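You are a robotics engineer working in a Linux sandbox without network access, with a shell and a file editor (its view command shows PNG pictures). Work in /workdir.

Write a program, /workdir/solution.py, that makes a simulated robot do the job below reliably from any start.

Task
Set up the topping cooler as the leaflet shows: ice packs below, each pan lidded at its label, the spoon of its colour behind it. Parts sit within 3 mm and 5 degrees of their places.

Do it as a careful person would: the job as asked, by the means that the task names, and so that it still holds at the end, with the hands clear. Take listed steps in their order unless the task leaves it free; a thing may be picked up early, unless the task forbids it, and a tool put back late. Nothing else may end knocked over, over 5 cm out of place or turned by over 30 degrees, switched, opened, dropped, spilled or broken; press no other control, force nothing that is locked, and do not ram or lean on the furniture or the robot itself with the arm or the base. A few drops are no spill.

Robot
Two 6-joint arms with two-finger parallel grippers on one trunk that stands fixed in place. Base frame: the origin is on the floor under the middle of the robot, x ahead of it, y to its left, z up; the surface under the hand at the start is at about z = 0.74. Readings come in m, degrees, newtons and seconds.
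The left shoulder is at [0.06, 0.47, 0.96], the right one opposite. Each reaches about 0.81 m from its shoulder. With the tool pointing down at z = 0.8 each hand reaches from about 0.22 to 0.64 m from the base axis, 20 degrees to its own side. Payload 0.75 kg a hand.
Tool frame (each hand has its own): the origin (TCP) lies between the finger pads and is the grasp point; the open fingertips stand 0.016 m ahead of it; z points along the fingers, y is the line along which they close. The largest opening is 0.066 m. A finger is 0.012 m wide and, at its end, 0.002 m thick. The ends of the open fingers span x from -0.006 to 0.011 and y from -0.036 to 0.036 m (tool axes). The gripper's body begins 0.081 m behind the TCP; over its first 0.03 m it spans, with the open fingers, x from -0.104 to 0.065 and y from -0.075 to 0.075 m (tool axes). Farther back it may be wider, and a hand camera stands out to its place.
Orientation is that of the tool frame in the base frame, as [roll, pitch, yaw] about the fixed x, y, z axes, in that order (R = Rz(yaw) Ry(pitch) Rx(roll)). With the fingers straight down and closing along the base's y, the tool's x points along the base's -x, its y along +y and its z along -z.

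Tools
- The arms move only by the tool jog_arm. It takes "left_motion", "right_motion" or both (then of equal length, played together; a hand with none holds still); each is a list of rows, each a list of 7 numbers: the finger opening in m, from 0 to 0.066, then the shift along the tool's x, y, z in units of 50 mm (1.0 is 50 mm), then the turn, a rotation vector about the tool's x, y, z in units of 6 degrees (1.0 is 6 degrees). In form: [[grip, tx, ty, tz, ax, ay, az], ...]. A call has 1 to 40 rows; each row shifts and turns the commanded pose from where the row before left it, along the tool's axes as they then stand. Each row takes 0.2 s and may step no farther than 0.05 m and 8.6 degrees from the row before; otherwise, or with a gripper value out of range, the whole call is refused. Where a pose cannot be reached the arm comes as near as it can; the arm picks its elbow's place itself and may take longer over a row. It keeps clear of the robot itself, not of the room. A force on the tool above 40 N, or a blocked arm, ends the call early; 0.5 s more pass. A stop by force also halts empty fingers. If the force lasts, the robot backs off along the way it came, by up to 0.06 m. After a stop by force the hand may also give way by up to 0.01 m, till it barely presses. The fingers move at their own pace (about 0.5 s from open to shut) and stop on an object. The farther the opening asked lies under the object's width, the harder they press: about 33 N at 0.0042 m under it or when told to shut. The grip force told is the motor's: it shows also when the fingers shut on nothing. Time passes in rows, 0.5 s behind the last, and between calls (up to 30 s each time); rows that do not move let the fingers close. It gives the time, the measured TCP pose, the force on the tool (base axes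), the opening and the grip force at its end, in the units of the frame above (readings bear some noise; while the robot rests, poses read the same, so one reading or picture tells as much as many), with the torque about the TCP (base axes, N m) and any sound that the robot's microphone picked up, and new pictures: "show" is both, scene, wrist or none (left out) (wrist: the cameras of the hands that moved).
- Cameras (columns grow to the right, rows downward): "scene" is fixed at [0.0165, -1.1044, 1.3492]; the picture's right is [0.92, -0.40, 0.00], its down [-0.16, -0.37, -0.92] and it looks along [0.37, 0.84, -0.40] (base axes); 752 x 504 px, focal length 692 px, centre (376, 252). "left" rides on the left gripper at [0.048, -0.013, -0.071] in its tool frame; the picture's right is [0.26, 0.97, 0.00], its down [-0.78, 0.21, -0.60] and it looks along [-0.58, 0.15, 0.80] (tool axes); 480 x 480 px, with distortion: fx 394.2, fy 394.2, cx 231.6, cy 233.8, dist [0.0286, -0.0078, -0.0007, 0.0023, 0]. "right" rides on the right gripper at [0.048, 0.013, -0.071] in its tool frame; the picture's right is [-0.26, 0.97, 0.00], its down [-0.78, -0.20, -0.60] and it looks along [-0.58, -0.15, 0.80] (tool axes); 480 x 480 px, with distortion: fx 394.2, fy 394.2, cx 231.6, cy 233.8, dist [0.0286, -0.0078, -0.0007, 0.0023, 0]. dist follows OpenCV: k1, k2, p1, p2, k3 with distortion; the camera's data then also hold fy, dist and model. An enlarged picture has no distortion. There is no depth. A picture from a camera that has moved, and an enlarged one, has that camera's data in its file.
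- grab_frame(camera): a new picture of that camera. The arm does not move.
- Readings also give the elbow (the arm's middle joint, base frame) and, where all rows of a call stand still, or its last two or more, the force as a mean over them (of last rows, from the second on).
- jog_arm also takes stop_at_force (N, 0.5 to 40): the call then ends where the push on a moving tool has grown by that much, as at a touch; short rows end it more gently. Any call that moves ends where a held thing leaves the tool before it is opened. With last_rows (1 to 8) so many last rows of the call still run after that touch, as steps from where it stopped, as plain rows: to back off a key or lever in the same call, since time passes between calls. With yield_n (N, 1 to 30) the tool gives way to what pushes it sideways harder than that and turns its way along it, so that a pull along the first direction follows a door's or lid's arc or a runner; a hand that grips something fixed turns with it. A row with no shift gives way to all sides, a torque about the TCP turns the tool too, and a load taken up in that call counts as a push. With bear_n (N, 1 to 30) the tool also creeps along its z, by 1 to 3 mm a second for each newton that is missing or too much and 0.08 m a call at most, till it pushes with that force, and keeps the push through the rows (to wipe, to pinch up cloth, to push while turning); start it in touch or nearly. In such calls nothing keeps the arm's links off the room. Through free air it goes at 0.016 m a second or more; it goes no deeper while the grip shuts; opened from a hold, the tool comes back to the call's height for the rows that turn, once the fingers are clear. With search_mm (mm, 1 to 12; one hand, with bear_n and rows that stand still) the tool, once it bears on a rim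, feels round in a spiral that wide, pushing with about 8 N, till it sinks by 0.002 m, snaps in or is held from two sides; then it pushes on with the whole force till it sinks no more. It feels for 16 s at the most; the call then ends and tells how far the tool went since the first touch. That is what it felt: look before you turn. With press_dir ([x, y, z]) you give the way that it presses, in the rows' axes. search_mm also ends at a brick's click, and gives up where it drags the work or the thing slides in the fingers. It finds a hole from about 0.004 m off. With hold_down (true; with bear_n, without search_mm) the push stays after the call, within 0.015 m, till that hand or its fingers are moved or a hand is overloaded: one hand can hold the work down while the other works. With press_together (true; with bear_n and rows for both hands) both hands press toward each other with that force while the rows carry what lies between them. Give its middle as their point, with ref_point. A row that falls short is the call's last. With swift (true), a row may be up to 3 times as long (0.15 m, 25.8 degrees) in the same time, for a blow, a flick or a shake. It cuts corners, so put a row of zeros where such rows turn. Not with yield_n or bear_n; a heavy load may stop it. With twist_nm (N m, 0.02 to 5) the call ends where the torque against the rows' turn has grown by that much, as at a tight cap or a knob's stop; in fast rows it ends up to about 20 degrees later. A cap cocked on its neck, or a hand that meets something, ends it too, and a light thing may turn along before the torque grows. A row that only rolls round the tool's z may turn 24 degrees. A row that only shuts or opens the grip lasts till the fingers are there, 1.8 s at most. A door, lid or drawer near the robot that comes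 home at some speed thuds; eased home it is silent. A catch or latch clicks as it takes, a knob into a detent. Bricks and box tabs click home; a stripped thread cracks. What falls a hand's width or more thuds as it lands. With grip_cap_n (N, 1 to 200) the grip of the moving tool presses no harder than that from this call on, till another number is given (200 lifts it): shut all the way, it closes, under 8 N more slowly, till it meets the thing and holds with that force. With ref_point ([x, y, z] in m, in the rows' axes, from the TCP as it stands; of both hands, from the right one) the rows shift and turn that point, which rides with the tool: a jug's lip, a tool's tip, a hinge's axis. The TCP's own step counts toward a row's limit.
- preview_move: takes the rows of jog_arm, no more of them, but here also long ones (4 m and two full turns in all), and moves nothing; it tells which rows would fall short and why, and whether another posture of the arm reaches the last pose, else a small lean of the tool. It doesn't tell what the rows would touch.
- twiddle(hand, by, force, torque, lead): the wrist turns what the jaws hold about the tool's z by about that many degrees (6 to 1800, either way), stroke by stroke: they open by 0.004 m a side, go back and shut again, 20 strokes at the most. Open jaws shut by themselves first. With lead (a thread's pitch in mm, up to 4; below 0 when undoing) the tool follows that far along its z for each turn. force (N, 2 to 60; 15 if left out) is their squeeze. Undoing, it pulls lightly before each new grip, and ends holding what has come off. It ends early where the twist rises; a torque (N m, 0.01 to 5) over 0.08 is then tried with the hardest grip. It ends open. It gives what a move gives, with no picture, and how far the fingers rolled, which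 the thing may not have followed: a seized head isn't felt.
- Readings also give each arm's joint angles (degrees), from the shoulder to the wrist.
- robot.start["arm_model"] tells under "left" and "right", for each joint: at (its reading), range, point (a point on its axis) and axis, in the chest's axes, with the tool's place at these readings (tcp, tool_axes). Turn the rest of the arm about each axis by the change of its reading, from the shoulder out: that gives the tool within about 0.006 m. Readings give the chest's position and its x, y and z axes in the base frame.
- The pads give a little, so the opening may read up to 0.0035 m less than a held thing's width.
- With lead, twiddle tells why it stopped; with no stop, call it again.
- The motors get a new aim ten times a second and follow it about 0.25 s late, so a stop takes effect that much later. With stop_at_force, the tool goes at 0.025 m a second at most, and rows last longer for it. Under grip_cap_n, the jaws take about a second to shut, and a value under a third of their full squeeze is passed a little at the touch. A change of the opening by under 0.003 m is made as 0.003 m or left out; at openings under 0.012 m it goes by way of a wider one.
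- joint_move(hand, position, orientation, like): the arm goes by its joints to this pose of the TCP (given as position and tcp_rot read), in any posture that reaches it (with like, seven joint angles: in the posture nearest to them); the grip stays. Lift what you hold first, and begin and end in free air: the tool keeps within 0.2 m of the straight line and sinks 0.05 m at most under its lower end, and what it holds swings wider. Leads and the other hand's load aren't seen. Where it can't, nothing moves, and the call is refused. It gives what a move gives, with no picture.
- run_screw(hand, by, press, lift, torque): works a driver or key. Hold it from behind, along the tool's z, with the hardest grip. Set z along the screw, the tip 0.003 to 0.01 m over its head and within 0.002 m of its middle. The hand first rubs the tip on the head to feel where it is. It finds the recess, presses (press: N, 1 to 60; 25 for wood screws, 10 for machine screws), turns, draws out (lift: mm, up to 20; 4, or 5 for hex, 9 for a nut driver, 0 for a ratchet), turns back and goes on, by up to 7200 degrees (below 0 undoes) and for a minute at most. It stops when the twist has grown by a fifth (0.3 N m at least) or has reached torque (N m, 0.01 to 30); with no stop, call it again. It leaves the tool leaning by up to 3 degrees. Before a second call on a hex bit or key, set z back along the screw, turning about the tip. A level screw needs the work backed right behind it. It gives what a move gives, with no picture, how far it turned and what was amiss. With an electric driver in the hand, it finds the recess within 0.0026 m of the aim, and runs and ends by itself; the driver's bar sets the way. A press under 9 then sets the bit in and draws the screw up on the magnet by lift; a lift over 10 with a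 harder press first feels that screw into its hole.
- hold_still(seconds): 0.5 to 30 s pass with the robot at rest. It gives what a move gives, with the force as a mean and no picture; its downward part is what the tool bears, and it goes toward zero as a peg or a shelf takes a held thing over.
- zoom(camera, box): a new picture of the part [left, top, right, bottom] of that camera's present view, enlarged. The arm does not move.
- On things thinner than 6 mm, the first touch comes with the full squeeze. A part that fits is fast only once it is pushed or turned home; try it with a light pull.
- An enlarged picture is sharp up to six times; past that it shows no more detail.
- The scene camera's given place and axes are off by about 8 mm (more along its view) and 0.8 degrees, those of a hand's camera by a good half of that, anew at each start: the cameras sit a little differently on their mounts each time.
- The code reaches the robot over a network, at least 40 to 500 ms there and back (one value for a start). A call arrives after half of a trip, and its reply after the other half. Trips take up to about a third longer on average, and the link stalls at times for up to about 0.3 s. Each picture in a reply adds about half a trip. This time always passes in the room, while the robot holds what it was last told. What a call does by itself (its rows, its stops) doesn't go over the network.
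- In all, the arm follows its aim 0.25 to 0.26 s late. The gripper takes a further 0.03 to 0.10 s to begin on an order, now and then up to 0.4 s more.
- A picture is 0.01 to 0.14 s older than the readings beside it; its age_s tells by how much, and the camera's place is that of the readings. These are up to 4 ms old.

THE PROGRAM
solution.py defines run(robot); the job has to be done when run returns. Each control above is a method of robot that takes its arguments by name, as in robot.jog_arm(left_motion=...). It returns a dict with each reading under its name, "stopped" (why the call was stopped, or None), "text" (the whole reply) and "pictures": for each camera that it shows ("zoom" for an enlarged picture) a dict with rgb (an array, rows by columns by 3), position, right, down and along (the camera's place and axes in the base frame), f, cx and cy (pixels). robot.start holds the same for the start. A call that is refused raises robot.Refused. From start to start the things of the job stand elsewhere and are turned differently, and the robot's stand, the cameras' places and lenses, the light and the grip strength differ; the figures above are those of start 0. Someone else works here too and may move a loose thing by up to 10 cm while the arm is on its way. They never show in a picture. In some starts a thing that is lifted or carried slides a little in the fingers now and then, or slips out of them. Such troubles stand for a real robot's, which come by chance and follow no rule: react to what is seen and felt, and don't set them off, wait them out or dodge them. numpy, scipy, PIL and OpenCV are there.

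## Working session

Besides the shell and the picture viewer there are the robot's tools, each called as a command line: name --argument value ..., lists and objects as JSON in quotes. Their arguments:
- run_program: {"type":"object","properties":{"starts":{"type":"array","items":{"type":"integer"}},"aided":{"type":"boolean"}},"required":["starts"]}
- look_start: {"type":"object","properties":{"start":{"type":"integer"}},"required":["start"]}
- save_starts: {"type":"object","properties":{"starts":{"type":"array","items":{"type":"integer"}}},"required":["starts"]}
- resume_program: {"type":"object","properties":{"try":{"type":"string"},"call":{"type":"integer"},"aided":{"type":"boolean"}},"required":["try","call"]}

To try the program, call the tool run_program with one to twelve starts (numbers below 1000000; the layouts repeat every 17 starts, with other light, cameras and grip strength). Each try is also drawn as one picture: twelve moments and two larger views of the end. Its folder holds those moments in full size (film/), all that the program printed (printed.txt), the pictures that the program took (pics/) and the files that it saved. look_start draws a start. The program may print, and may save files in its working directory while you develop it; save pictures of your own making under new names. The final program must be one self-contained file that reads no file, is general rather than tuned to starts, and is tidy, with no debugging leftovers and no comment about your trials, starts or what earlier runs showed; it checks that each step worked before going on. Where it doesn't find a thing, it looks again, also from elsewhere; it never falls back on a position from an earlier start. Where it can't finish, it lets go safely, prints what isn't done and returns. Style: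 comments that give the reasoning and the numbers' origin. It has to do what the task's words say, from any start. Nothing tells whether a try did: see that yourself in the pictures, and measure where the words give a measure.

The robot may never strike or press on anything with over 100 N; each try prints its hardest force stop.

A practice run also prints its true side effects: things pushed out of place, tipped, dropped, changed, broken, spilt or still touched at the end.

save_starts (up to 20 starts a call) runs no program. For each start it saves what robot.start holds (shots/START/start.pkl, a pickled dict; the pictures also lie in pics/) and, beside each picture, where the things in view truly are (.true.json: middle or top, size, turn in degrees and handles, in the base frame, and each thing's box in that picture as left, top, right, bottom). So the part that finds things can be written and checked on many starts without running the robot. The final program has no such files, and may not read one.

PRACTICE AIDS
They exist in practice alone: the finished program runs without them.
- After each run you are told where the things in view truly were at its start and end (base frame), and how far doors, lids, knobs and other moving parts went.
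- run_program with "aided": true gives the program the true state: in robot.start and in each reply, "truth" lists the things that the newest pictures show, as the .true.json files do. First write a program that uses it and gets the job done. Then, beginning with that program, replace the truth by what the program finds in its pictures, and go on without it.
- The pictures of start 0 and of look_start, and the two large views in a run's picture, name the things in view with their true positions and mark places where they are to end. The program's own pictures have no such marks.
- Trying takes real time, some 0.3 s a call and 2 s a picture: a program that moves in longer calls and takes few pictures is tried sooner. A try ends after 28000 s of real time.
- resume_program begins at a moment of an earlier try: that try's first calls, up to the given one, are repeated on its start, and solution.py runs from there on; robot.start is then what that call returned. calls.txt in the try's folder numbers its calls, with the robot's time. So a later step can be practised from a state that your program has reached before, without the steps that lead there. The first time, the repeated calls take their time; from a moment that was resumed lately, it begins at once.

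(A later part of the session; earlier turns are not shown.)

```bash
cd /workdir && cat src/p6_world.py; cat build.sh; ls dev
```

```text
# ---------------------------------------------------------------------------- the robot in its room

# The share of a thing's edges that has to be borne out; chance gives about 0.15, a true fit over 0.4.
SUPPORT = {'cooler': 0.3, 'leaflet': 0.25, 'frame': 0.35, 'stand': 0.35, 'lid': 0.3, 'ice pack': 0.27,
           'pan': 0.28, 'spoon': 0.3}
# The same over all views from close by.  It is stricter for lids and pans, whose rims are so alike.
PROOF = {'cooler': 0.25, 'frame': 0.38, 'stand': 0.45, 'lid': 0.48, 'ice pack': 0.3, 'pan': 0.45, 'spoon': 0.38}
NOWHERE = np.eye(4)     # a thing that is not found is kept on the floor under the robot, out of the way


class Thing:
    """A thing whose pose is estimated relative to its holder: an arm, another thing, or none."""

    def __init__(self, kind, colour, estimate):
        self.kind, self.colour, self.estimate = kind, colour, estimate
        self.shape, self.rank, self.holder = SHAPES[kind], list(SHAPES).index(kind), None
        self.name = f'{colour} {kind}' if colour else kind
        self.taken_from, self.proof = NOWHERE, PROOF.get(kind)

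    def pose(self, readings=None):
        return self.holder.pose(readings) @ self.estimate.value if self.holder else self.estimate.value

    def unknowns(self):
        return [self.estimate] + (self.holder.unknowns() if self.holder else [])

    def in_hand(self):
        return isinstance(self.holder, Arm)

    def found(self):
        return self.pose()[2, 3] > TABLE / 2


class World:
    """Both arms, the three cameras and the things: looking, clearance and moving."""

    # The arms' pedestals, and the space between them that the robot keeps its hands out of.
    FIXED = np.array([[[-0.08, y - 0.1, 0.7], [0.17, y + 0.1, 0.9]] for y in (-0.47, 0.47)]
                     + [[[-0.2, -0.8, 0.7], [0.195, 0.8, 0.85]]])

    # While a thing is not found, all under this height counts as taken: a pan on top of the lids.
    CEILING = TABLE + 0.17

    def __init__(self, robot):
        self.robot, self.belief = robot, Belief()
        self.arms = {name: Arm(robot, self.belief, name) for name in ('left', 'right')}
        self.scene = self.belief.new(camera_pose(robot.start['pictures']['scene']), sigmas(np.array([8, 8, 14]), 0.8))
        self.things = []
        self.counter_colour = dict.fromkeys(('scene', 'left', 'right'), np.log([170.0, 155, 130]))
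        self.ceiling = self.CEILING

    def other(self, arm):
        return self.arms['right' if arm.name == 'left' else 'left']

    def add(self, kind, colour, T, sigma):
        self.things.append(Thing(kind, colour, self.belief.new(T, sigma)))
        return self.things[-1]

    def all(self, kind):
        return [thing for thing in self.things if thing.kind == kind]

    def hand_over(self, thing, holder, doubt, T=None):
        """Give a thing, where it is or at T, to a new holder."""
        T = thing.pose() if T is None else T
        if thing.in_hand():
            thing.holder.load = None
        elif isinstance(holder, Arm):
            thing.taken_from = T
        thing.holder, thing.estimate.value = holder, inv(holder.pose()) @ T if holder else T
        if thing.in_hand():
            holder.load = thing
        self.belief.forget(thing.estimate, doubt)

    # ---- looking

    def readings(self):
        return {name: Reading(arm.joints, arm.opening) for name, arm in self.arms.items()}

    def camera(self, name, readings=None):
        if name == 'scene':
            return self.scene.value
        arm = self.arms[name]
        return arm.pose(readings) @ arm.mount.value

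    def picture(self, camera, centre=None, width=None):
        """A new picture; with centre and width, of that part of the room, enlarged."""
        lens = self.robot.start['pictures'][camera]
        full, reply = np.array(lens['rgb'].shape[1::-1]), None
        if centre is not None:
            p = apply(inv(self.camera(camera)), centre)
            half = full / 2 * max(lens['f'] * width / max(p[2], 0.02) / full[1], 1 / 6)
            if half[1] < 0.42 * full[1]:
                middle = np.clip(p[:2] / p[2] * lens['f'] + (lens['cx'], lens['cy']), half, full - half)
                reply = self.robot.zoom(camera=camera, box=[int(v) for v in (*(middle - half), *(middle + half))])
        picture = reply['pictures']['zoom'] if reply else self.robot.grab_frame(camera=camera)['pictures'][camera]
        if camera in self.arms:
            self.arms[camera].note_picture(picture)
        return View(picture, camera, self.readings())

    def robot_depth(self, view):
        """For each pixel, how far away the robot's own body blocks the view."""
        if view.depth is not None:
            return view.depth
        back = inv(self.camera(view.camera, view.readings))
        depth = np.full(view.size[::-1], 9.0, np.float32)
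        for name, arm in self.arms.items():
            joints, opening = view.readings[name]
            if name == view.camera:     # the rest lies behind it
                blocks = [apply(arm.tool(joints), b) for b in arm.hand_blocks(opening)[:8]]
            else:
                blocks = arm.blocks(arm.true_joints(joints), opening)
                blocks.append(corners(*self.FIXED[int(arm.side > 0)]))
            for block in blocks:
                points = apply(back, block).reshape(8, 3)
                if points[:, 2].min() < 0.01 < points[:, 2].max():
                    points = apply(back, skin(block, 10 * MM))
                points = points[points[:, 2] > 0.01]
                if len(points) > 2:
                    hull = cv2.convexHull(np.clip(view.project(points), -9000, 9000).astype(np.int32))
                    layer = np.full_like(depth, 9.0)
                    cv2.fillConvexPoly(layer, hull, float(points[:, 2].min()))
                    np.minimum(depth, layer, out=depth)
        view.depth = cv2.erode(depth, np.ones((13, 13), np.uint8))
        return view.depth

    def visibility(self, view, thing=None):
        """A test for points (in the camera's axes): are they clear of the robot and the other things?"""
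        depth, camera = self.robot_depth(view), self.camera(view.camera, view.readings)
        # An edge right beside a part that was put in or on later would be mistaken for that part's.
        others = [(t.shape.boxes, inv(t.pose(view.readings)) @ camera, 2.5 if thing and t.rank > thing.rank else 0.3)
                  for t in self.things if t is not thing and t.kind != 'leaflet']

        def visible(points):
            pixel = np.clip(view.project(points), 0, view.size - 1).astype(int)
            free = depth[pixel[:, 1], pixel[:, 0]] > points[:, 2]
            # Things rest on each other, so a sight line starts 3 mm in front of its point.
            start = points - unit(points) * 3 * MM
            for boxes, T, grow in others:
                free &= ~behind_boxes(apply(T, start), T[:3, 3], boxes, grow * MM)
            return free
        return visible

    def relation(self, view, thing):
        """The thing's pose in the camera as a function, and the unknowns it depends on."""
        arm = self.arms.get(view.camera)
        unknowns = thing.unknowns() + ([arm.offset, arm.sway, arm.mount] if arm else [self.scene])
        return (lambda: inv(self.camera(view.camera, view.readings)) @ thing.pose(view.readings),
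                list(dict.fromkeys(unknowns)))

    def take_in(self, view, thing, fit):
        self.belief.fuse(*self.relation(view, thing), fit.pose, fit.information)

    def fit(self, view, thing, learn=False, method=fit_edges):
        """Fit a thing where it is expected; with learn, a fit that holds goes into the estimate."""
        expected, cov = self.belief.expect(*self.relation(view, thing))
        visible = self.visibility(view, thing)
        fit = method(thing.shape, view, expected, cov, visible)
        if fit is None and thing.in_hand() and thing.holder.name == view.camera:
            # Of a spoon between the fingers only the end may show.
            fit = fit_edges(thing.shape, view, expected, cov, visible, spacing=3.5)
        if learn and fit and fit.support > SUPPORT[thing.kind]:
            self.take_in(view, thing, fit)
        return fit

    # ---- clearance

    def obstacles(self, ignore=(), extra=()):
        """(shape, inverse pose) of the things that stand about; extra adds (shape, pose) pairs."""
        standing = [(t.shape, t.pose()) for t in self.things if not t.in_hand() and t not in ignore]
        return [(shape, inv(T)) for shape, T in [*standing, *extra]]

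    def distances(self, points, obstacles, limit=0.04, floor=True):
        """Each point's distance from the obstacles and (with floor) the counter, up to the limit."""
        gap = np.minimum(points[:, 2] - (self.ceiling if floor else 0), limit)
        for shape, back in obstacles:
            local = points @ back[:3, :3].T + back[:3, 3]
            near = (np.abs(local - shape.middle) < shape.bounds[1] - shape.middle + limit).all(1)
            if near.any():
                gap[near] = np.minimum(gap[near], box_distance(local[near], shape.boxes))
        near = points[:, 0] < self.FIXED[:, 1, 0].max() + limit
        gap[near] = np.minimum(gap[near], box_distance(points[near], self.FIXED))
        return gap

    def keep_off(self, arm, postures=None):
        """A search tree of an arm's body, now or in those postures, for the other arm to keep off."""
        postures = [arm.true_joints()] if postures is None else postures
        points = [arm.body(q, OPEN)[0][::3] for q in postures]
        if arm.load:
            points += [apply(arm.fk(q) @ arm.load.estimate.value, arm.load.shape.skin) for q in postures]
        return cKDTree(np.concatenate(points))

    def room(self, arm, q, obstacles, neighbour):
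        """Free room round an arm and its load.  Between the arms 20 mm count as none."""
        points, margin = arm.body(q, arm.opening)
        if arm.load:
            carried = apply(arm.fk(q) @ arm.load.estimate.value, arm.load.shape.skin)
            points, margin = np.r_[points, carried], np.r_[margin, np.zeros(len(carried))]
        apart = neighbour.query(points[::3], distance_upper_bound=0.07)[0].min() - 0.02
        return min((self.distances(points, obstacles) - margin).min(), apart)

    # ---- moving

    def jog(self, arm, rows):
        """Play rows.  A stop drops the command, which then has to be set anew in free air."""
        for first in range(0, len(rows), 40):
            motion = [[float(v) for v in row] for row in rows[first:first + 40]]
            try:
                reply = self.robot.jog_arm(**{arm.name + '_motion': motion})
                why = reply['stopped'] or next((reply[key] for key in reply if 'out of reach' in key), None)
            except self.robot.Refused as refusal:
                why = f'refused: {refusal}'
            if why:
                reply = self.robot.hold_still(seconds=1)    # time for the fingers to shut if they are empty
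            for each in self.arms.values():
                each.note(reply)
            if why:
                arm.command, arm.synced = arm.fk(arm.joints), False
            if arm.load and arm.opening < 4 * MM:       # the thinnest grip is 10 mm
                dropped = arm.load
                self.hand_over(dropped, None, sigmas(1, 1))
                raise Lost(dropped, 'has slipped out of the fingers')
            if why:
                raise Trouble(f'the {arm.name} arm was stopped ({why})')

    def follow(self, arm, path):
        """Go through joint postures, one a row, and rest for a row at the last."""
        self.jog(arm, arm.rows_along([*path, path[-1]]))

    def slide(self, arm, T, step=0.01):
        """Move the tool straight to a pose close by."""
        q = arm.ik(T, arm.bend())
        path = None if q is None else self.line(arm, arm.true_joints(), q, step)
        if path is None:
            raise Trouble(f'the {arm.name} arm is at the end of its reach')
        self.follow(arm, path)
        return q

    def settle(self, arm, T, tolerance, tries=8):
        """Move to a pose close by, and correct till fingertips or load are that close to it."""
        def miss():
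            return np.linalg.norm(arm.miss(T, arm.true_joints()), axis=1).max()

        if miss() > 5 * MM:
            arm.learn(self.slide(arm, T), 0.4)
        for k in range(tries):
            if miss() < tolerance:
                break
            goal, arm.sense = arm.corrected(T), np.zeros(6)
            self.follow(arm, [goal])
            arm.learn(goal, 0.4 / (1 + k / 4))      # what is left after some tries is mostly scatter
        return miss()

    def set_fingers(self, arm, opening):
        arm.order = float(np.clip(opening, 0, OPEN))
        self.jog(arm, arm.rows_to(arm.command) * 2)

    def synchronise(self, arm):
        """Rows are relative to a command that is never told; a joint move sets it to a known one."""
        aim = arm.fk(arm.joints + arm.lag(arm.true_joints()) - arm.bias)
        turn = Rotation.from_matrix(aim[:3, :3]).as_euler('xyz', degrees=True)
        try:
            reply = self.robot.joint_move(hand=arm.name, position=aim[:3, 3].tolist(), orientation=turn.tolist())
        except self.robot.Refused:
            return
        arm.note(reply)
        arm.command, arm.synced, arm.bias = aim, True, np.zeros(6)

    @staticmethod
    def glide(arm, q0, q1, step=0.02):
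        """Postures from q0 to q1, all joints turning evenly."""
        far = np.linalg.norm(arm.fk(q0)[:3, 3] - arm.fk(q1)[:3, 3])
        n = int(max(far / step, np.linalg.norm(q1 - q0) / (6 * DEG))) + 1
        return list(np.linspace(q0, q1, n + 1)[1:])

    @staticmethod
    def line(arm, q0, q1, step=0.02):
        """Postures from q0 to q1 with the wrist on a straight line and the hand turning evenly,
        so that a level load stays level; None if the joints cannot do that."""
        A, B = arm.fk(q0), arm.fk(q1)
        turn = rotvec(B[:3, :3] @ A[:3, :3].T)
        w0, w1 = arm.wrist(A), arm.wrist(B)
        for way in (turn, turn - 2 * np.pi * unit(turn)):
            far = max(np.linalg.norm(w1 - w0), np.linalg.norm(B[:3, 3] - A[:3, 3]))
            n = int(max(far / step, np.linalg.norm(way) / (5 * DEG), np.abs(q1 - q0).max() / (5 * DEG))) + 1
            path = [q0]
            for t in np.arange(1, n + 1) / n:
                R = rot(way * t) @ A[:3, :3]
                q = arm.ik(pose(arm.shoulder + w0 + (w1 - w0) * t + arm.HAND * R[:, 2], R), np.sign(q0[4]))
                if q is None or np.abs(q - path[-1]).max() > 25 * DEG or not arm.allowed(q, arm.SPARE):
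                    break
                path.append(q)
            else:
                if np.abs(path[-1] - q1).max() < DEG:
                    return path[1:]
        return None

    @staticmethod
    def raised(arm, q, height, back):
        """The posture with the tool lifted to a height, and drawn back by that much or as the reach demands."""
        T = arm.fk(q)
        w = arm.wrist(T) + UP * max(height - T[2, 3], 0)
        level = np.linalg.norm(w[:2])
        fits = np.sqrt(max(max(0.585, np.linalg.norm(arm.wrist(T))) ** 2 - w[2] ** 2, 0.01))
        w[:2] *= max(min(level - back, fits), min(level, 0.25)) / level
        return arm.ik(shifted(T, w - arm.wrist(T)), np.sign(q[4]))

    def ways(self, arm, start, goal):
        """Postures to pass through, simplest first: straight, up and over, round by the front, and
        at last by way of random ones over both ends."""
        low, high = sorted(arm.fk(q)[2, 3] for q in (start, goal))
        heights, backs = [low] + [high + h for h in (0, 0.025, 0.05, 0.08, 0.12, 0.17, 0.24)], (0, 0.07, 0.15, 0.25)
        for height, back0, back1 in sorted(itertools.product(heights, backs, backs), key=lambda o: 3 * o[0] + o[1] + o[2]):
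            yield [self.raised(arm, q, height, back) for q, back in ((start, 0), (start, back0), (goal, back1), (goal, 0))]
        rng, level = np.random.default_rng(0), arm.load and arm.load.kind == 'pan'

        def over(q):
            T, turn = arm.fk(q), rng.normal(size=3) * (not level, not level, 1.5) * 12 * DEG
            shift = rng.uniform((-0.15, -0.15, 0), (0.1, 0.15, 0.2))
            return arm.ik(pose(T[:3, 3] + shift, rot(turn) @ T[:3, :3]), np.sign(q[4]))

        exits, entries = ([over(q) for _ in range(150)] for q in (start, goal))
        for i, k in sorted(itertools.product(range(150), repeat=2), key=sum):
            yield [exits[i], entries[k]]

    def route(self, arm, goal):
        """A clear path to a posture, or None."""
        start, obstacles, neighbour = arm.true_joints(), self.obstacles(), self.keep_off(self.other(arm))
        ends = [(arm.fk(q), self.room(arm, q, obstacles, neighbour)) for q in (start, goal)]
        known = {}

        def clear(q):
            # The arm strays by up to 15 mm on the way; near the ends it is slow and may be closer.
            here = arm.fk(q)[:3, 3]
            needed = min(0.018, *[gap - 1.5 * MM + 0.12 * np.linalg.norm(here - T[:3, 3]) for T, gap in ends])
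            return self.room(arm, q, obstacles, neighbour) > needed

        def leg(a, b):
            key = a.tobytes() + b.tobytes()
            if key not in known:
                path = self.line(arm, a, b) if arm.load else None
                if path is None and not (arm.load and arm.load.kind == 'pan'):
                    path = self.glide(arm, a, b)
                known[key] = path if path and all(clear(q) for k in (0, 2, 1, 3) for q in path[::-1][k::4]) else None
            return known[key]

        for way in self.ways(arm, start, goal):
            if len(known) > 900:    # about 20 s of searching
                break
            if all(q is not None and arm.allowed(q, arm.SPARE) for q in way):
                stops = [start, *way, goal]
                pairs = [(a, b) for a, b in zip(stops, stops[1:]) if np.abs(a - b).max() > 0.01 * DEG]
                if all(leg(a, b) for a, b in pairs[-1:] + pairs):
                    # A pause keeps a corner sharp.
                    return [q for a, b in pairs for q in leg(a, b) + [b]] or [goal]
        return None

    def try_travel(self, arm, goal):
        path = None if goal is None else self.route(arm, goal)
        if path is not None:
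            self.follow(arm, path)
            if np.abs(arm.true_joints() - goal).max() > 8 * DEG:
                raise Trouble(f'the {arm.name} arm came to another posture than planned')
            arm.learn(goal, np.array([0.7, 0.7, 0.7, 0.4, 0.4, 0.5]))      # the wrist joints mostly scatter
        return path is not None

    def travel(self, arm, goal):
        if not self.try_travel(arm, goal):
            raise Trouble(f'no clear way for the {arm.name} arm')

    def home(self, arm):
        """Park an arm high at its own side, where it neither hides nor hinders anything."""
        parked = arm.ik(pose((0.3, 0.44 * arm.side, 1.15), lean(0, 10 * DEG)), 1)
        if arm.load:    # a turn of the waist alone keeps it level
            parked = self.raised(arm, arm.true_joints(), 1.0, 0)
            if parked is None:
                return
            parked[0] = 0
        if np.abs(parked - arm.true_joints()).max() > 10 * DEG:
            self.travel(arm, parked)
        if not arm.synced:
            self.synchronise(arm)

    def look_from(self, arm, postures):
        """A picture from each posture that the arm gets to, with the fingers wide so that they hide least."""
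        views = []
        for q in postures:
            if self.try_travel(arm, q):
                if arm.order < OPEN:
                    self.set_fingers(arm, OPEN)
                views.append(self.picture(arm.name))
        return views

    @staticmethod
    def aim(arm, target, heading, tilt, distance):
        """The tool pose from which the hand camera sees the target between the fingers."""
        R, mount = lean(heading, tilt), arm.mount.value
        sight = R @ mount[:3, :3] @ unit((0, -0.1, 1))
        return pose(np.asarray(target) - sight * distance - R @ mount[:3, 3], R)


#!/bin/bash
cd /workdir; if [ -n "$1" ]; then cat src/p[1-9]*.py dev/hooks.py dev/$1.py > solution.py; else cat src/p[1-9]*.py > solution.py; fi
after.py
after2.py
bad.sh
base.py
cal.pkl
calp.py
calq.py
cases.pkl
chk40.py
e1.py
e10.py
e11.py
e12.py
e13.py
e14.py
e15.py
e2.py
e3.py
e4.py
e5.py
e6.py
e7.py
e8.py
e9.py
ends40.png
err5.pkl
fails.pkl
fails0.pkl
farframes.pkl
fc.py
fcases.pkl
fe.py
final_040.py
fl.py
fv.py
hooks.py
ice40.png
lib.py
m0.png
m1.png
m101.png
m12.png
m2.png
m3.png
mc.py
mc1.py
mc2.py
mc3.py
mc4.py
mc5.py
models.py
mont.py
mounts.npy
mounts.py
moves.py
o.pkl
o1.txt
o2.txt
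off.py
plot.py
pop.py
r101.py
r101b.py
scenes.py
sum.sh
t1.py
t10.py
t11.py
t12.py
t13.py
t14.py
t15.py
t16.py
t17.py
t18.py
t19.py
t2.py
t20.py
t21.py
t22.py
t23.py
t24.py
t25.py
t26.py
t27.py
t28.py
t29.py
t3.py
t30.py
t31.py
t32.py
t33.py
t34.py
t35.py
t36.py
t37.py
t38.py
t39.py
t4.py
t40.py
t41.py
t42.py
t43.py
t44.py
t45.py
t46.py
t47.py
t48.py
t49.py
t5.py
t50.py
t6.py
t7.py
t8.py
t9.py
vis.py
```

```bash
cd /workdir && cat dev/e8.py | head -120; cat dev/hooks.py | head -120; ls runs/041_start118 | head -20; wc runs/041_start118/log.txt
```

```text
# ======== development hooks (not part of the final program)
cv2.setNumThreads(1)
import pickle, time, sys, os, types, traceback
np.set_printoptions(precision=3, suppress=True, linewidth=170)
LOG = open('log.txt', 'w')
def say(*a):
    print(*a, file=LOG, flush=True)
log = say
_m = types.ModuleType('soln'); sys.modules['soln'] = _m
for _c in (Job, World, Arm, Thing, Belief, Unknown, Shape, View, Reading, Grip, Stance, Leg):
    _c.__module__ = 'soln'; setattr(_m, _c.__name__, _c)
class Loader(pickle.Unpickler):
    def find_class(s, module, name):
        return globals()[name] if name in ('Job','World','Arm','Thing','Belief','Unknown','Shape','View','Reading','Grip','Stance','Leg') else super().find_class(module, name)
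    def persistent_load(s, key): return s.robot if key == 'robot' else SHAPES[key[6:]] if key.startswith('shape:') else [] if key == 'views' else (Trouble,) if key == 'faults' else {}
class Saver(pickle.Pickler):
    def persistent_id(s, o):
        if isinstance(o, Recorder): return 'robot'
        if isinstance(o, Shape): return 'shape:' + [k for k, v in SHAPES.items() if v is o][0]
        if o is s.job.views: return 'views'
        if o is s.job.faults: return 'faults'
        if any(o is a.skins for a in s.job.world.arms.values()): return 'skins'
def save_state(job, name):
    os.makedirs('state', exist_ok=True)
    p = Saver(open(f'state/{name}.pkl', 'wb')); p.job = job; p.dump(job)
def _d(s):
    T = s.arm.fk(s.joints); return f"c={s.cost:.1f} tilt={np.arccos(-T[2,2])/DEG:.0f}{'F' if T[2,0]>0 else ''} q={(s.joints/DEG).round().astype(int)}"
_plan = Planner.plan
def plan(self, targets, patience):
    R = self.world.robot; t0 = time.time(); save_state(R.job, f'leg{R.n:04d}')
    leg = _plan(self, targets, patience)
    if leg is None: say('LEG none', R.n, self.thing.name); return None
    a, b = leg.take, leg.give
    say(f"{'leg' if self.thing.in_hand() else 'LEG'} call {R.n} t={R.last['time_s']:.0f} {self.thing.name} {a.arm.name} g={a.grip.cost:.1f} at {a.thing[:3,3]} {_d(a)} -> {'seat' if leg.final else 'spot'} {b.thing[:3,3]} {_d(b)} ({time.time()-t0:.0f}s)")
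    return leg
Planner.plan = plan
_fits = []
_fit = World.fit
def fit(self, view, thing, learn=False, **k):
    f = _fit(self, view, thing, learn, **k); _fits.append(f"{view.camera[0]}{f.count}:{f.support:.2f}" if f else view.camera[0] + '-'); return f
World.fit = fit
_measure = measure
def measure(world, views, thing, *doubts, **k):
    old = thing.estimate.value; _fits.clear(); r = _measure(world, views, thing, *doubts, **k)
    if r is not None: say('    see', thing.name, r, *_fits, (between(old, thing.estimate.value) / sigmas(1, 1)).round(1))
    return r
_locate = locate
def locate(world, views, thing, guesses):
    _fits.clear(); r = _locate(world, views, thing, guesses)
    say('  LOCATE', thing.name, r, thing.pose()[:3, 3], [T[:2, 3].round(2).tolist() for T, _ in guesses], *[f for f in _fits if f[1] != '-'][:24]); return r
_settle, _follow, _trace = World.settle, World.follow, []
def follow(self, arm, path):
    _follow(self, arm, path)
    if _trace: _trace.append(np.linalg.norm(arm.miss(_trace[0], arm.true_joints()), axis=1).max() / MM)
    elif len(path) > 6: say('      move', self.robot.n, arm.name, len(path), (path[-1] / DEG).round(), ((path[-1] - arm.true_joints()) / DEG).round(1))
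def settle(self, arm, T, tolerance, tries=8):
    _trace[:] = [T, np.linalg.norm(arm.miss(T, arm.true_joints()), axis=1).max() / MM]
    try: return _settle(self, arm, T, tolerance, tries)
    finally: say('      settle', self.robot.n, np.array(_trace[1:]).round(1), (arm.bias / DEG).round(1)); _trace.clear()
World.settle, World.follow = settle, follow
_inspect = inspect
def inspect(world, arm, cooler, latest=None):
    _inspect(world, arm, cooler, latest); job = world.robot.job
    for t in job.seats:
        if t.holder is cooler:
            d, a = job.offset(t)
            say('  OFF' if t is latest or latest is None else '  off', arm.name, t.name, (d / MM).round(1), round(a / DEG, 1), 'TRUE', true_error(job, t, job.seats[t]))
_find_again = Job.find_again
def find_again(self, thing):
    R = self.world.robot; say('FIND', R.n, thing.name, thing.pose()[:3, 3]); save_state(self, f'leg{R.n:04d}'); t0 = time.time()
    _find_again(self, thing)
    say('FOUND', R.n, thing.name, apply(thing.pose(), thing.shape.middle), round(yaw_of(thing.pose()) / DEG), thing.pose()[2, :3], thing.holder and thing.holder.name, R.seen.get(NAMES.get(thing.name, 'topping cooler')), f'{time.time() - t0:.0f}s')
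Job.find_again = find_again
def draw(world, view):
    im = np.clip(view.image, 0, 255).astype(np.uint8)
    for t in world.things:
        if t.kind == 'leaflet': continue
        M = inv(world.camera(view.camera, view.readings)) @ t.pose(view.readings)
        for u in edge_samples(t.shape, view, M, world.visibility(view, t), 5).pixel:
            cv2.circle(im, tuple(u.round().astype(int)), 0, (255, 0, 255) if t.in_hand() else (0, 255, 0), -1)
    return im
class Recorder:
    def __init__(s, robot):
        s.seen = {}; s.r = robot; s.start = robot.start; s.Refused = robot.Refused; s.n = 0; s.file = open('calls.pkl', 'wb'); pickle.dump(robot.start, s.file); s.truth = robot.start.get('truth'); s.last = robot.start; s.job = None; s.view = None
    def watch(s, truth):
        for name in {t['name'] for t in truth}:
            s.seen[name] = [(t['centre'], t['yaw'], t['tilt']) for t in truth if t['name'] == name]
    def flush(s):
        if s.view is not None and s.job.seats:
            os.makedirs('ov', exist_ok=True)
            cv2.imwrite(f'ov/{s.n:04d}.jpg', draw(s.job.world, s.view)[..., ::-1], [1, 95, cv2.IMWRITE_JPEG_SAMPLING_FACTOR, cv2.IMWRITE_JPEG_SAMPLING_FACTOR_444])
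        s.view = None
    def __getattr__(s, name):
        f = getattr(s.r, name)
        def call(**kw):
            s.flush(); s.n += 1
            try: reply = f(**kw)
            except s.Refused as e:
                say('REFUSED', s.n, name, e); pickle.dump((name, kw, None), s.file); raise
            keep = {k: v for k, v in reply.items() if k != 'text' or reply.get('stopped')}
            keep['pictures'] = {c: {**p, 'rgb': cv2.imencode('.png', p['rgb'])[1]} for c, p in (reply.get('pictures') or {}).items()}
            pickle.dump((name, kw, keep), s.file); s.file.flush()
            if reply.get('truth'): s.watch(reply['truth']); s.truth = reply['truth']
            if 'left_position' in reply: s.last = reply
            if reply.get('stopped'): say('STOPPED', s.n, reply['text'][:300])
            for line in reply['text'].split('\n'):
                if 'sound' in line.lower() or 'heard' in line.lower(): say('SOUND', s.n, line)
            return reply
        return call
    def save(s): s.flush(); s.file.close()
_picture = World.picture
def picture(self, *a, **k):
    view = _picture(self, *a, **k); R = self.robot
    if isinstance(R, Recorder) and R.job:
        R.view = view
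        if R.job.seats: save_state(R.job, f'pic{R.n:04d}'); say('   picture', R.n, view.camera)
    return view
World.picture = picture
calls.pkl
calls.txt
film
film.png
log.txt
ov
pics
printed.txt
solution.py
state
  1862  22441 129189 runs/041_start118/log.txt
```

```bash
cd /workdir && grep -nE "^LEG|^leg|OFF|trying|FIND|FOUND" runs/041_start118/log.txt | cut -c1-190 | head -90; sed -n 120,200p dev/hooks.py; cat dev/e8.py
```

```text
38:LEG call 50 t=135 ice pack right g=0.0 at [0.345 0.154 0.74 ] c=2.0 tilt=30 q=[64 64 44  5 42 -9] -> seat [ 0.527 -0.09   0.753] c=2.2 tilt=30 q=[ 30  53  64  34  52 -78] (1s)
53:leg call 68 t=200 ice pack right g=0.0 at [0.343 0.151 0.762] c=0.0 tilt=29 q=[65 62 45  5 45 -8] -> seat [ 0.527 -0.09   0.753] c=1.6 tilt=30 q=[ 30  53  64  34  51 -79] (1s)
82:  OFF right ice pack [-0.6 -1.7 -0.1] 0.1 TRUE (array([ 0., -2.,  0.]), 0.0, 0)
83:LEG call 110 t=258 ice pack left g=0.4 at [0.495 0.194 0.74 ] c=2.0 tilt=30F q=[ -25   38   99  -46   26 -101] -> seat [0.527 0.025 0.753] c=1.1 tilt=30F q=[ -37   64   43  -29   58 -114]
99:leg call 128 t=294 ice pack left g=0.0 at [0.493 0.194 0.767] c=0.0 tilt=30F q=[ -25   35   99  -42   29 -105] -> seat [0.527 0.025 0.753] c=1.1 tilt=30F q=[ -37   64   43  -28   58 -115]
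126:  OFF left ice pack [-0.9 -1.  -0. ] 0.5 TRUE (array([-1., -1.,  0.]), 0.0, 0)
127:LEG call 152 t=325 frame left g=4.0 at [0.756 0.265 0.739] c=2.8 tilt=40 q=[-20  68  42  -7  30  11] -> spot [0.35 0.06 0.74] c=2.3 tilt=40 q=[-50  33 118 -99  25 133] (2s)
142:leg call 164 t=347 frame left g=0.0 at [0.752 0.265 0.764] c=0.0 tilt=39 q=[-20  64  44  -6  32   9] -> spot [0.35 0.06 0.74] c=2.3 tilt=40 q=[-50  33 118 -99  25 133] (2s)
150:LEG call 175 t=369 frame right g=0.2 at [0.35 0.06 0.74] c=0.3 tilt=20F q=[  65   54   65  -22   55 -103] -> seat [ 0.527 -0.032  0.799] c=0.3 tilt=20F q=[  45   54   51  -16   61 -129] 
166:leg call 194 t=404 frame right g=0.0 at [0.347 0.058 0.767] c=0.0 tilt=20F q=[  65   51   65  -21   58 -104] -> seat [ 0.527 -0.032  0.799] c=0.4 tilt=20F q=[  45   55   50  -16   62 -12
208:  OFF right frame [-1.3 -1.2 -0. ] 0.2 TRUE (array([-2., -1.,  0.]), 0.0, 0)
209:LEG call 246 t=472 brown pan right g=0.0 at [ 0.471 -0.331  0.74 ] c=0.5 tilt=20F q=[  21   22  118  -15   21 -152] -> seat [ 0.525 -0.113  0.776] c=0.3 tilt=20F q=[  42   44   68  -16  
224:leg call 260 t=498 brown pan right g=0.0 at [ 0.466 -0.333  0.766] c=0.0 tilt=20F q=[  22   18  119  -13   25 -153] -> seat [ 0.525 -0.113  0.776] c=0.3 tilt=20F q=[  43   44   69  -17  
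271:  OFF right brown pan [-0.9 -0.5  0.2] 0.2 TRUE (array([-1.,  0.,  0.]), 0.0, 0)
272:LEG call 292 t=544 blue pan right g=0.0 at [ 0.441 -0.225  0.741] c=0.4 tilt=30F q=[ 45  27 112 -50  34 -81] -> seat [ 0.525 -0.034  0.777] c=0.5 tilt=30F q=[  51   53   54  -27   57 -11
287:leg call 306 t=568 blue pan right g=0.0 at [ 0.435 -0.229  0.766] c=0.0 tilt=30F q=[ 45  23 113 -46  37 -86] -> seat [ 0.525 -0.034  0.777] c=0.5 tilt=30F q=[  51   53   54  -27   57 -11
343:  OFF right blue pan [-3.1 -0.3 -4.5] 2.0 TRUE (array([-2., -2.,  0.]), 0.0, 0)
344:LEG call 341 t=618 blue pan right g=1.0 at [ 0.522 -0.034  0.772] c=0.7 tilt=22F q=[  50   53   51  -18   62 -123] -> seat [ 0.525 -0.034  0.777] c=0.8 tilt=20F q=[  49   56   46  -16   
353:LEG call 346 t=632 blue pan right g=0.0 at [ 0.522 -0.041  0.775] c=1.2 tilt=31F q=[ 52  55  51 150 -62  62] -> seat [ 0.525 -0.034  0.777] c=1.0 tilt=30F q=[ 51  53  54 153 -57  63] (1s
368:LEG call 356 t=653 blue pan right g=0.0 at [ 0.523 -0.036  0.777] c=1.5 tilt=30F q=[  51   52   55  -28   56 -117] -> seat [ 0.525 -0.034  0.777] c=1.0 tilt=30F q=[  51   53   54  -27   
396:leg call 378 t=689 blue pan right g=0.0 at [ 0.52  -0.041  0.823] c=0.0 tilt=29F q=[  51   48   54  -26   62 -121] -> seat [ 0.525 -0.034  0.777] c=1.0 tilt=29F q=[  51   53   54  -27   
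450:  OFF right blue pan [-1.5 -2.1 -0.2] 0.6 TRUE (array([-1., -2.,  0.]), 0.0, 0)
451:LEG call 411 t=732 blue pan right g=0.0 at [ 0.523 -0.038  0.777] c=1.2 tilt=29F q=[ 51  52  55 153 -56  62] -> seat [ 0.524 -0.035  0.777] c=1.0 tilt=30F q=[ 51  52  55 153 -56  62] (1s
478:leg call 432 t=764 blue pan right g=0.0 at [ 0.522 -0.039  0.823] c=0.0 tilt=29F q=[ 51  49  52 155 -63  59] -> seat [ 0.524 -0.035  0.777] c=0.9 tilt=29F q=[ 51  53  54 153 -57  62] (0s
531:  OFF right blue pan [-2.4 -2.4 -0.4] 0.9 TRUE (array([-2., -3.,  0.]), 0.0, 0)
532:LEG call 463 t=804 blue pan right g=1.0 at [ 0.522 -0.039  0.776] c=0.7 tilt=19F q=[  49   55   47  -16   67 -126] -> seat [ 0.524 -0.036  0.777] c=0.7 tilt=20F q=[  49   55   47  -16   
560:leg call 484 t=838 blue pan right g=0.0 at [ 0.52  -0.04   0.821] c=0.0 tilt=20F q=[  49   50   46  -16   70 -127] -> seat [ 0.524 -0.036  0.777] c=0.7 tilt=20F q=[  49   55   47  -17   
613:  OFF right blue pan [-2.6  1.2 -4.3] 2.2 TRUE (array([-1.,  0.,  0.]), 0.0, 0)
614:LEG call 517 t=880 blue pan right g=0.0 at [ 0.523 -0.034  0.772] c=1.9 tilt=42F q=[ 54  49  67 -47  46 -98] -> seat [ 0.524 -0.036  0.777] c=0.8 tilt=40F q=[  53   50   64  -43   48 -10
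622:LEG call 522 t=894 blue pan right g=0.0 at [ 0.519 -0.036  0.777] c=1.0 tilt=40F q=[  54   49   66  -44   48 -101] -> seat [ 0.524 -0.036  0.776] c=0.8 tilt=40F q=[  53   50   64  -43   
648:leg call 540 t=917 blue pan right g=0.0 at [ 0.521 -0.04   0.82 ] c=0.0 tilt=39F q=[  53   45   64  -40   52 -107] -> seat [ 0.524 -0.036  0.777] c=0.7 tilt=40F q=[  53   50   64  -43   
703:  OFF right blue pan [-3.2  0.6 -4.7] 2.1 TRUE (array([-1., -1.,  0.]), 0.0, 0)
704:LEG call 576 t=964 blue pan right g=1.0 at [ 0.522 -0.035  0.772] c=0.6 tilt=31F q=[  52   49   63  -31   51 -111] -> seat [ 0.524 -0.036  0.777] c=1.4 tilt=30F q=[  52   50   60  -28   
713:LEG call 581 t=977 blue pan right g=0.0 at [ 0.522 -0.044  0.774] c=2.1 tilt=41F q=[  54   52   60  -44   54 -105] -> seat [ 0.524 -0.036  0.777] c=1.4 tilt=40F q=[  53   50   65  -43   
727:LEG call 590 t=988 red pan right g=0.0 at [ 0.392 -0.457  0.74 ] c=0.3 tilt=10F q=[  7  20 118 -10  48 -40] -> spot [0.3  0.   0.74] c=0.3 tilt=10F q=[59 50 62  9 74 56] (0s)
742:leg call 603 t=1009 red pan right g=0.0 at [ 0.385 -0.457  0.766] c=0.0 tilt=10F q=[  7  16 119  -9  53 -43] -> spot [0.3  0.   0.74] c=0.3 tilt=10F q=[60 50 62  9 73 57] (0s)
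750:LEG call 613 t=1026 red pan left g=0.0 at [ 0.3   -0.001  0.74 ] c=0.4 tilt=20F q=[-56  56  52 -17  84 -52] -> seat [0.524 0.043 0.777] c=1.1 tilt=20F q=[-48  56  44  16  67 127] (1s)
766:leg call 635 t=1061 red pan left g=0.0 at [ 0.303 -0.002  0.765] c=0.0 tilt=19F q=[-56  54  51 -16  86 -53] -> seat [0.524 0.043 0.777] c=1.5 tilt=19F q=[-48  58  41  15  69 128] (0s)
804:  OFF left red pan [ 2.  -0.9 -0.1] 0.5 TRUE (array([ 2., -1.,  0.]), 0.0, 0)
805:LEG call 668 t=1115 red pan left g=0.0 at [0.526 0.042 0.776] c=0.4 tilt=30F q=[-50  51  57  28  55 116] -> seat [0.524 0.043 0.776] c=0.4 tilt=30F q=[-50  51  57  28  55 116] (0s)
832:leg call 686 t=1146 red pan left g=0.0 at [0.525 0.041 0.826] c=0.0 tilt=30F q=[-50  48  53  26  61 121] -> seat [0.524 0.043 0.777] c=0.4 tilt=30F q=[-50  51  57  28  55 117] (0s)
869:  OFF left red pan [-0.6  0.2  1. ] 1.0 TRUE (array([0., 0., 0.]), 0.0, 0)
870:LEG call 709 t=1179 lid right g=0.0 at [ 0.538 -0.484  0.739] c=0.3 tilt=20F q=[  1  55  61  -6  84 -17] -> seat [ 0.525 -0.116  0.831] c=0.3 tilt=20F q=[  42   41   68  -16   57 -131] (
886:leg call 723 t=1206 lid right g=0.0 at [ 0.538 -0.483  0.769] c=0.0 tilt=20F q=[  1  51  61  -6  87 -17] -> seat [ 0.525 -0.116  0.831] c=0.3 tilt=20F q=[  42   42   68  -16   57 -131] (
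943:  OFF right lid [-0.9 -1.5 -0.5] 0.7 TRUE (array([ 0., -1.,  0.]), 0.0, 0)
944:LEG call 762 t=1264 lid right g=0.0 at [ 0.633 -0.22   0.739] c=0.6 tilt=30F q=[  25   50   74  -12   27 -160] -> seat [ 0.524 -0.038  0.831] c=0.4 tilt=30F q=[  51   50   54  -26   58 -
959:leg call 775 t=1288 lid right g=0.0 at [ 0.628 -0.222  0.769] c=0.0 tilt=29F q=[  26   45   76  -12   30 -160] -> seat [ 0.524 -0.038  0.831] c=0.4 tilt=28F q=[  50   50   53  -25   60 -
1022:  OFF right lid [-0.1 -3.1 -0.2] 0.3 TRUE (array([ 0., -3.,  0.]), 0.0, 0)
1023:LEG call 805 t=1334 lid right g=0.0 at [ 0.524 -0.039  0.83 ] c=0.7 tilt=40F q=[  53   47   65  -42   50 -105] -> seat [ 0.524 -0.037  0.83 ] c=0.7 tilt=40F q=[  53   47   64  -42   50 
1053:leg call 822 t=1362 lid right g=0.0 at [ 0.524 -0.04   0.858] c=0.0 tilt=39F q=[  53   45   64  -39   53 -108] -> seat [ 0.525 -0.037  0.83 ] c=0.7 tilt=40F q=[  53   47   64  -41   50 
1115:  OFF right lid [-1.1 -2.9 -0.2] 0.1 TRUE (array([-1., -2.,  0.]), 0.0, 0)
1116:LEG call 853 t=1403 lid right g=0.0 at [ 0.523 -0.039  0.83 ] c=1.0 tilt=30F q=[  51   50   55  -27   58 -119] -> seat [ 0.525 -0.037  0.83 ] c=0.9 tilt=30F q=[  51   50   54  -27   58 
1147:leg call 876 t=1439 lid right g=0.0 at [ 0.52  -0.04   0.855] c=0.0 tilt=30F q=[  51   47   56  -27   60 -120] -> seat [ 0.525 -0.037  0.83 ] c=0.9 tilt=30F q=[  51   50   55  -27   58 
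1209:  OFF right lid [-1.  -2.  -0.2] 0.3 TRUE (array([-1., -1.,  0.]), 1.0, 0)
1210:LEG call 912 t=1486 lid right g=0.2 at [ 0.641 -0.327  0.739] c=3.5 tilt=50F q=[  19   44   99 -127   18  -39] -> seat [0.523 0.043 0.83 ] c=2.2 tilt=50F q=[  60   63   39  -50   60 -10
1225:leg call 929 t=1514 lid right g=0.0 at [ 0.64  -0.328  0.771] c=0.0 tilt=50F q=[  19   40  100 -121   17  -46] -> seat [0.523 0.043 0.83 ] c=2.2 tilt=50F q=[  60   63   39  -50   59 -10
1282:  OFF right lid [-2.8 -2.8 -0. ] 0.1 TRUE (array([-3., -2.,  0.]), 0.0, 0)
1283:LEG call 976 t=1578 lid left g=0.0 at [0.521 0.04  0.83 ] c=0.5 tilt=30F q=[-51  49  56  27  58 118] -> seat [0.523 0.043 0.83 ] c=0.4 tilt=30F q=[-50  49  56  27  58 118] (1s)
1313:leg call 996 t=1613 lid left g=0.0 at [0.521 0.041 0.855] c=0.0 tilt=30F q=[-51  48  54  26  61 119] -> seat [0.523 0.043 0.83 ] c=0.4 tilt=30F q=[-50  49  56  27  58 118] (1s)
1365:  OFF left lid [-2.1 -0.2 -0.3] 0.2 TRUE (array([-2.,  0.,  0.]), 0.0, 0)
1366:LEG call 1024 t=1651 brown spoon left g=0.0 at [0.415 0.353 0.745] c=2.0 tilt=65F q=[-30  12 153 152  51   8] -> spot [0.35  0.265 0.745] c=1.4 tilt=20 q=[ -54   45   83   13   69 -150]
1391:leg call 1043 t=1686 brown spoon left g=0.0 at [0.414 0.356 0.816] c=0.0 tilt=64F q=[-29  -8 152 138  33  26] -> spot [ 0.382 -0.176  0.745] c=1.1 tilt=22 q=[-65  52  69   3  38  -7] (1
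1399:LEG call 1061 t=1716 brown spoon right g=0.0 at [ 0.383 -0.177  0.746] c=1.4 tilt=40F q=[ 69  60  59 -30  89 -42] -> seat [ 0.615 -0.114  0.756] c=2.8 tilt=48 q=[ 41  46  65 -49  40  71
1415:leg call 1075 t=1743 brown spoon right g=0.0 at [ 0.383 -0.176  0.776] c=0.0 tilt=39F q=[ 69  56  60 -30  90 -44] -> seat [ 0.615 -0.114  0.756] c=2.8 tilt=48 q=[ 42  46  65 -50  41  72
1458:  OFF right brown spoon [ 2.5 -1.9  0. ] 2.3 TRUE (array([ 2.1, -1. ,  0. ]), 0.0, 2)
1459:LEG call 1099 t=1781 brown spoon right g=0.4 at [ 0.615 -0.115  0.756] c=1.1 tilt=48F q=[  42   46   66  -50   40 -106] -> seat [ 0.615 -0.114  0.756] c=1.1 tilt=48F q=[  42   46   66  
1490:leg call 1117 t=1808 brown spoon right g=0.0 at [ 0.614 -0.115  0.832] c=0.0 tilt=48F q=[  41   40   62  -42   46 -117] -> seat [ 0.615 -0.114  0.756] c=1.1 tilt=48F q=[  42   45   67  
1552:  OFF right brown spoon [ 2.5 -0.9 -0.5] 3.0 TRUE (array([2.1, 0. , 0. ]), 0.0, 3)
1553:LEG call 1166 t=1867 blue spoon left g=0.0 at [0.504 0.343 0.745] c=2.0 tilt=65F q=[-23  19 136 156  41  11] -> spot [0.3   0.265 0.745] c=1.4 tilt=20 q=[ -59   41   92   11   65 -155] 
1576:leg call 1181 t=1900 blue spoon left g=0.0 at [0.503 0.343 0.819] c=0.0 tilt=65F q=[-23   5 134 145  27  24] -> spot [0.3   0.265 0.745] c=1.1 tilt=21 q=[ -59   41   91   11   66 -155] 
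1584:LEG call 1191 t=1923 blue spoon right g=0.0 at [0.299 0.266 0.745] c=1.0 tilt=30F q=[ 65  60  55  20  39 142] -> seat [ 0.615 -0.035  0.756] c=4.0 tilt=58 q=[ 49  58  47 -60  47  80] (0
1600:leg call 1204 t=1950 blue spoon right g=0.0 at [0.298 0.263 0.775] c=0.0 tilt=30F q=[ 65  57  56  19  42 143] -> seat [ 0.615 -0.035  0.756] c=4.0 tilt=58 q=[ 49  58  47 -61  47  81] (0
1652:  OFF right blue spoon [ 2.4 -0.2 -0.2] 2.1 TRUE (array([2.1, 0. , 0. ]), 1.0, 2)
1653:LEG call 1244 t=2005 red spoon left g=0.0 at [0.458 0.348 0.746] c=1.8 tilt=55F q=[-24   9 141 149  28  17] -> seat [0.614 0.045 0.761] c=5.3 tilt=58F q=[-49  56  51  61  47  97] (0s)
1673:leg call 1257 t=2033 red spoon left g=0.0 at [0.458 0.35  0.82 ] c=0.0 tilt=53F q=[-24  -5 137 105  15  64] -> seat [0.614 0.045 0.756] c=1.7 tilt=56F q=[-48  56  50  59  47  99] (0s)
1725:  OFF left red spoon [2.5 1.3 0.1] 2.9 TRUE (array([2.1, 2. , 0. ]), 1.0, 3)
1726:LEG call 1298 t=2089 red spoon left g=1.4 at [0.614 0.046 0.756] c=2.5 tilt=47F q=[-47  61  39  43  54 114] -> seat [0.614 0.044 0.756] c=2.4 tilt=48F q=[-47  60  41  44  52 113] (0s)
1756:leg call 1317 t=2119 red spoon left g=0.0 at [0.612 0.046 0.83 ] c=0.0 tilt=47F q=[-47  58  30  38  63 123] -> seat [0.614 0.044 0.756] c=5.0 tilt=47F q=[-47  59  43  43  50 116] (0s)
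1807:  OFF left red spoon [ 2.2  0.6 -0. ] 3.3 TRUE (array([2.1, 1. , 0. ]), 0.0, 3)
1822:  OFF right ice pack [-0.1 -1.8 -0.1] 0.0 TRUE (array([ 1., -1.,  0.]), 0.0, 0)
1823:  OFF right ice pack [-0.6 -1.3 -0.1] 0.4 TRUE (array([-1.,  0.,  0.]), 0.0, 0)
1824:  OFF right frame [-1.  -1.  -0.3] 0.2 TRUE (array([-1., -1.,  0.]), 0.0, 0)
1825:  OFF right brown pan [-2.1 -2.   0.2] 0.1 TRUE (array([-2., -2.,  0.]), 0.0, 0)
1826:  OFF right blue pan [-1.  -2.4  0.2] 0.4 TRUE (array([-1., -2.,  0.]), 1.0, 0)
1827:  OFF right red pan [-2.4 -0.7  0.4] 0.6 TRUE (array([-3.,  0.,  0.]), 1.0, 0)
1828:  OFF right lid [-1.6 -1.5 -0.5] 0.5 TRUE (array([-1., -1.,  0.]), 0.0, 0)
1829:  OFF right lid [-0.9 -1.5 -0.7] 0.4 TRUE (array([-1., -1.,  0.]), 1.0, 0)
1830:  OFF right lid [-2.1 -0.3 -0.4] 0.5 TRUE (array([-2.,  0.,  0.]), 0.0, 0)
1831:  OFF right brown spoon [ 2.5 -1.  -0.2] 4.0 TRUE (array([2.1, 0. , 0. ]), 0.0, 3)
1832:  OFF right blue spoon [ 2.2 -0.3 -0.1] 2.4 TRUE (array([2.1, 0. , 0. ]), 0.0, 2)
World.picture = picture
_print = print
def print(*a, **k):
    if 'file' not in k: say('PRINT', *a)
    _print(*a, **k)
_job_init = Job.__init__
def job_init(self, robot):
    _job_init(self, robot); robot.job = self
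Job.__init__ = job_init
plain_run = run
def run(robot):
    R = Recorder(robot); t0 = time.time()
    try: plain_run(R)
    except Exception: print(traceback.format_exc())
    finally: R.save(); say('END', R.n, R.last['time_s'], time.time() - t0)
def resumed(robot, folder, name, body):
    R = Recorder(robot); R.start = pickle.load(open(f'/workdir/runs/{folder}/calls.pkl', 'rb')); R.n = int(name[3:]); R.last = {'time_s': 0}
    L = Loader(open(f'/workdir/runs/{folder}/state/{name}.pkl', 'rb')); L.robot = R; R.job = L.load(); t0 = time.time()
    try: body(R, R.job, R.job.world)
    except Exception: print(traceback.format_exc())
    finally: R.save(); say('END', R.n, R.last['time_s'], time.time() - t0)
def truth_of(R, word):
    return [(t['centre'], t['yaw'], t['tilt']) for t in R.truth or [] if word in t['name']]
NAMES = {'ice pack': 'ice pack', 'frame': 'pan frame', 'red pan': 'strawberry pan', 'blue pan': 'blueberry pan', 'brown pan': 'chocolate chip pan', 'lid': 'topping lid', 'red spoon': 'red topping spoon', 'blue spoon': 'blue topping spoon', 'brown spoon': 'brown topping spoon'}
_note_truth = Recorder.flush
def flush(s):
    for t in s.truth or []:
        if t['name'] == 'topping cooler': s.__dict__['cooler_truth'] = t
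    _note_truth(s)
Recorder.flush = flush
def true_error(job, thing, seat):
    R = job.world.robot; c = R.__dict__.get('cooler_truth')
    if not c: return None
    C = on_table(*c['centre'][:2], (c['yaw'] + 90) * DEG); want = apply(C @ seat, thing.shape.middle)
    ts = [t for t in R.truth or [] if t['name'] == NAMES[thing.name]]
    if not ts: return None
    t = min(ts, key=lambda t: np.linalg.norm(t['centre'] - want))
    return (C[:3, :3].T @ (t['centre'] - want) / MM).round(1), round((t['yaw'] - c['yaw'] + 45) % 90 - 45, 1), t['tilt']
_drag = drag
def drag(world, thing, stance, place):
    R = world.robot; say('LEG drag', R.n, thing.name, thing.pose()[:3, 3], place[:3, 3], round(yaw_of(place) / DEG), stance.arm.name, _d(stance), R.__dict__.get('cooler_truth')); save_state(R.job, f'leg{R.n:04d}')
    r = _drag(world, thing, stance, place); say('LEG dragged', r, R.n, thing.pose()[:3, 3], yaw_of(thing.pose()) / DEG, truth_of(R, NAMES.get(thing.name, 'cooler'))); return r
```

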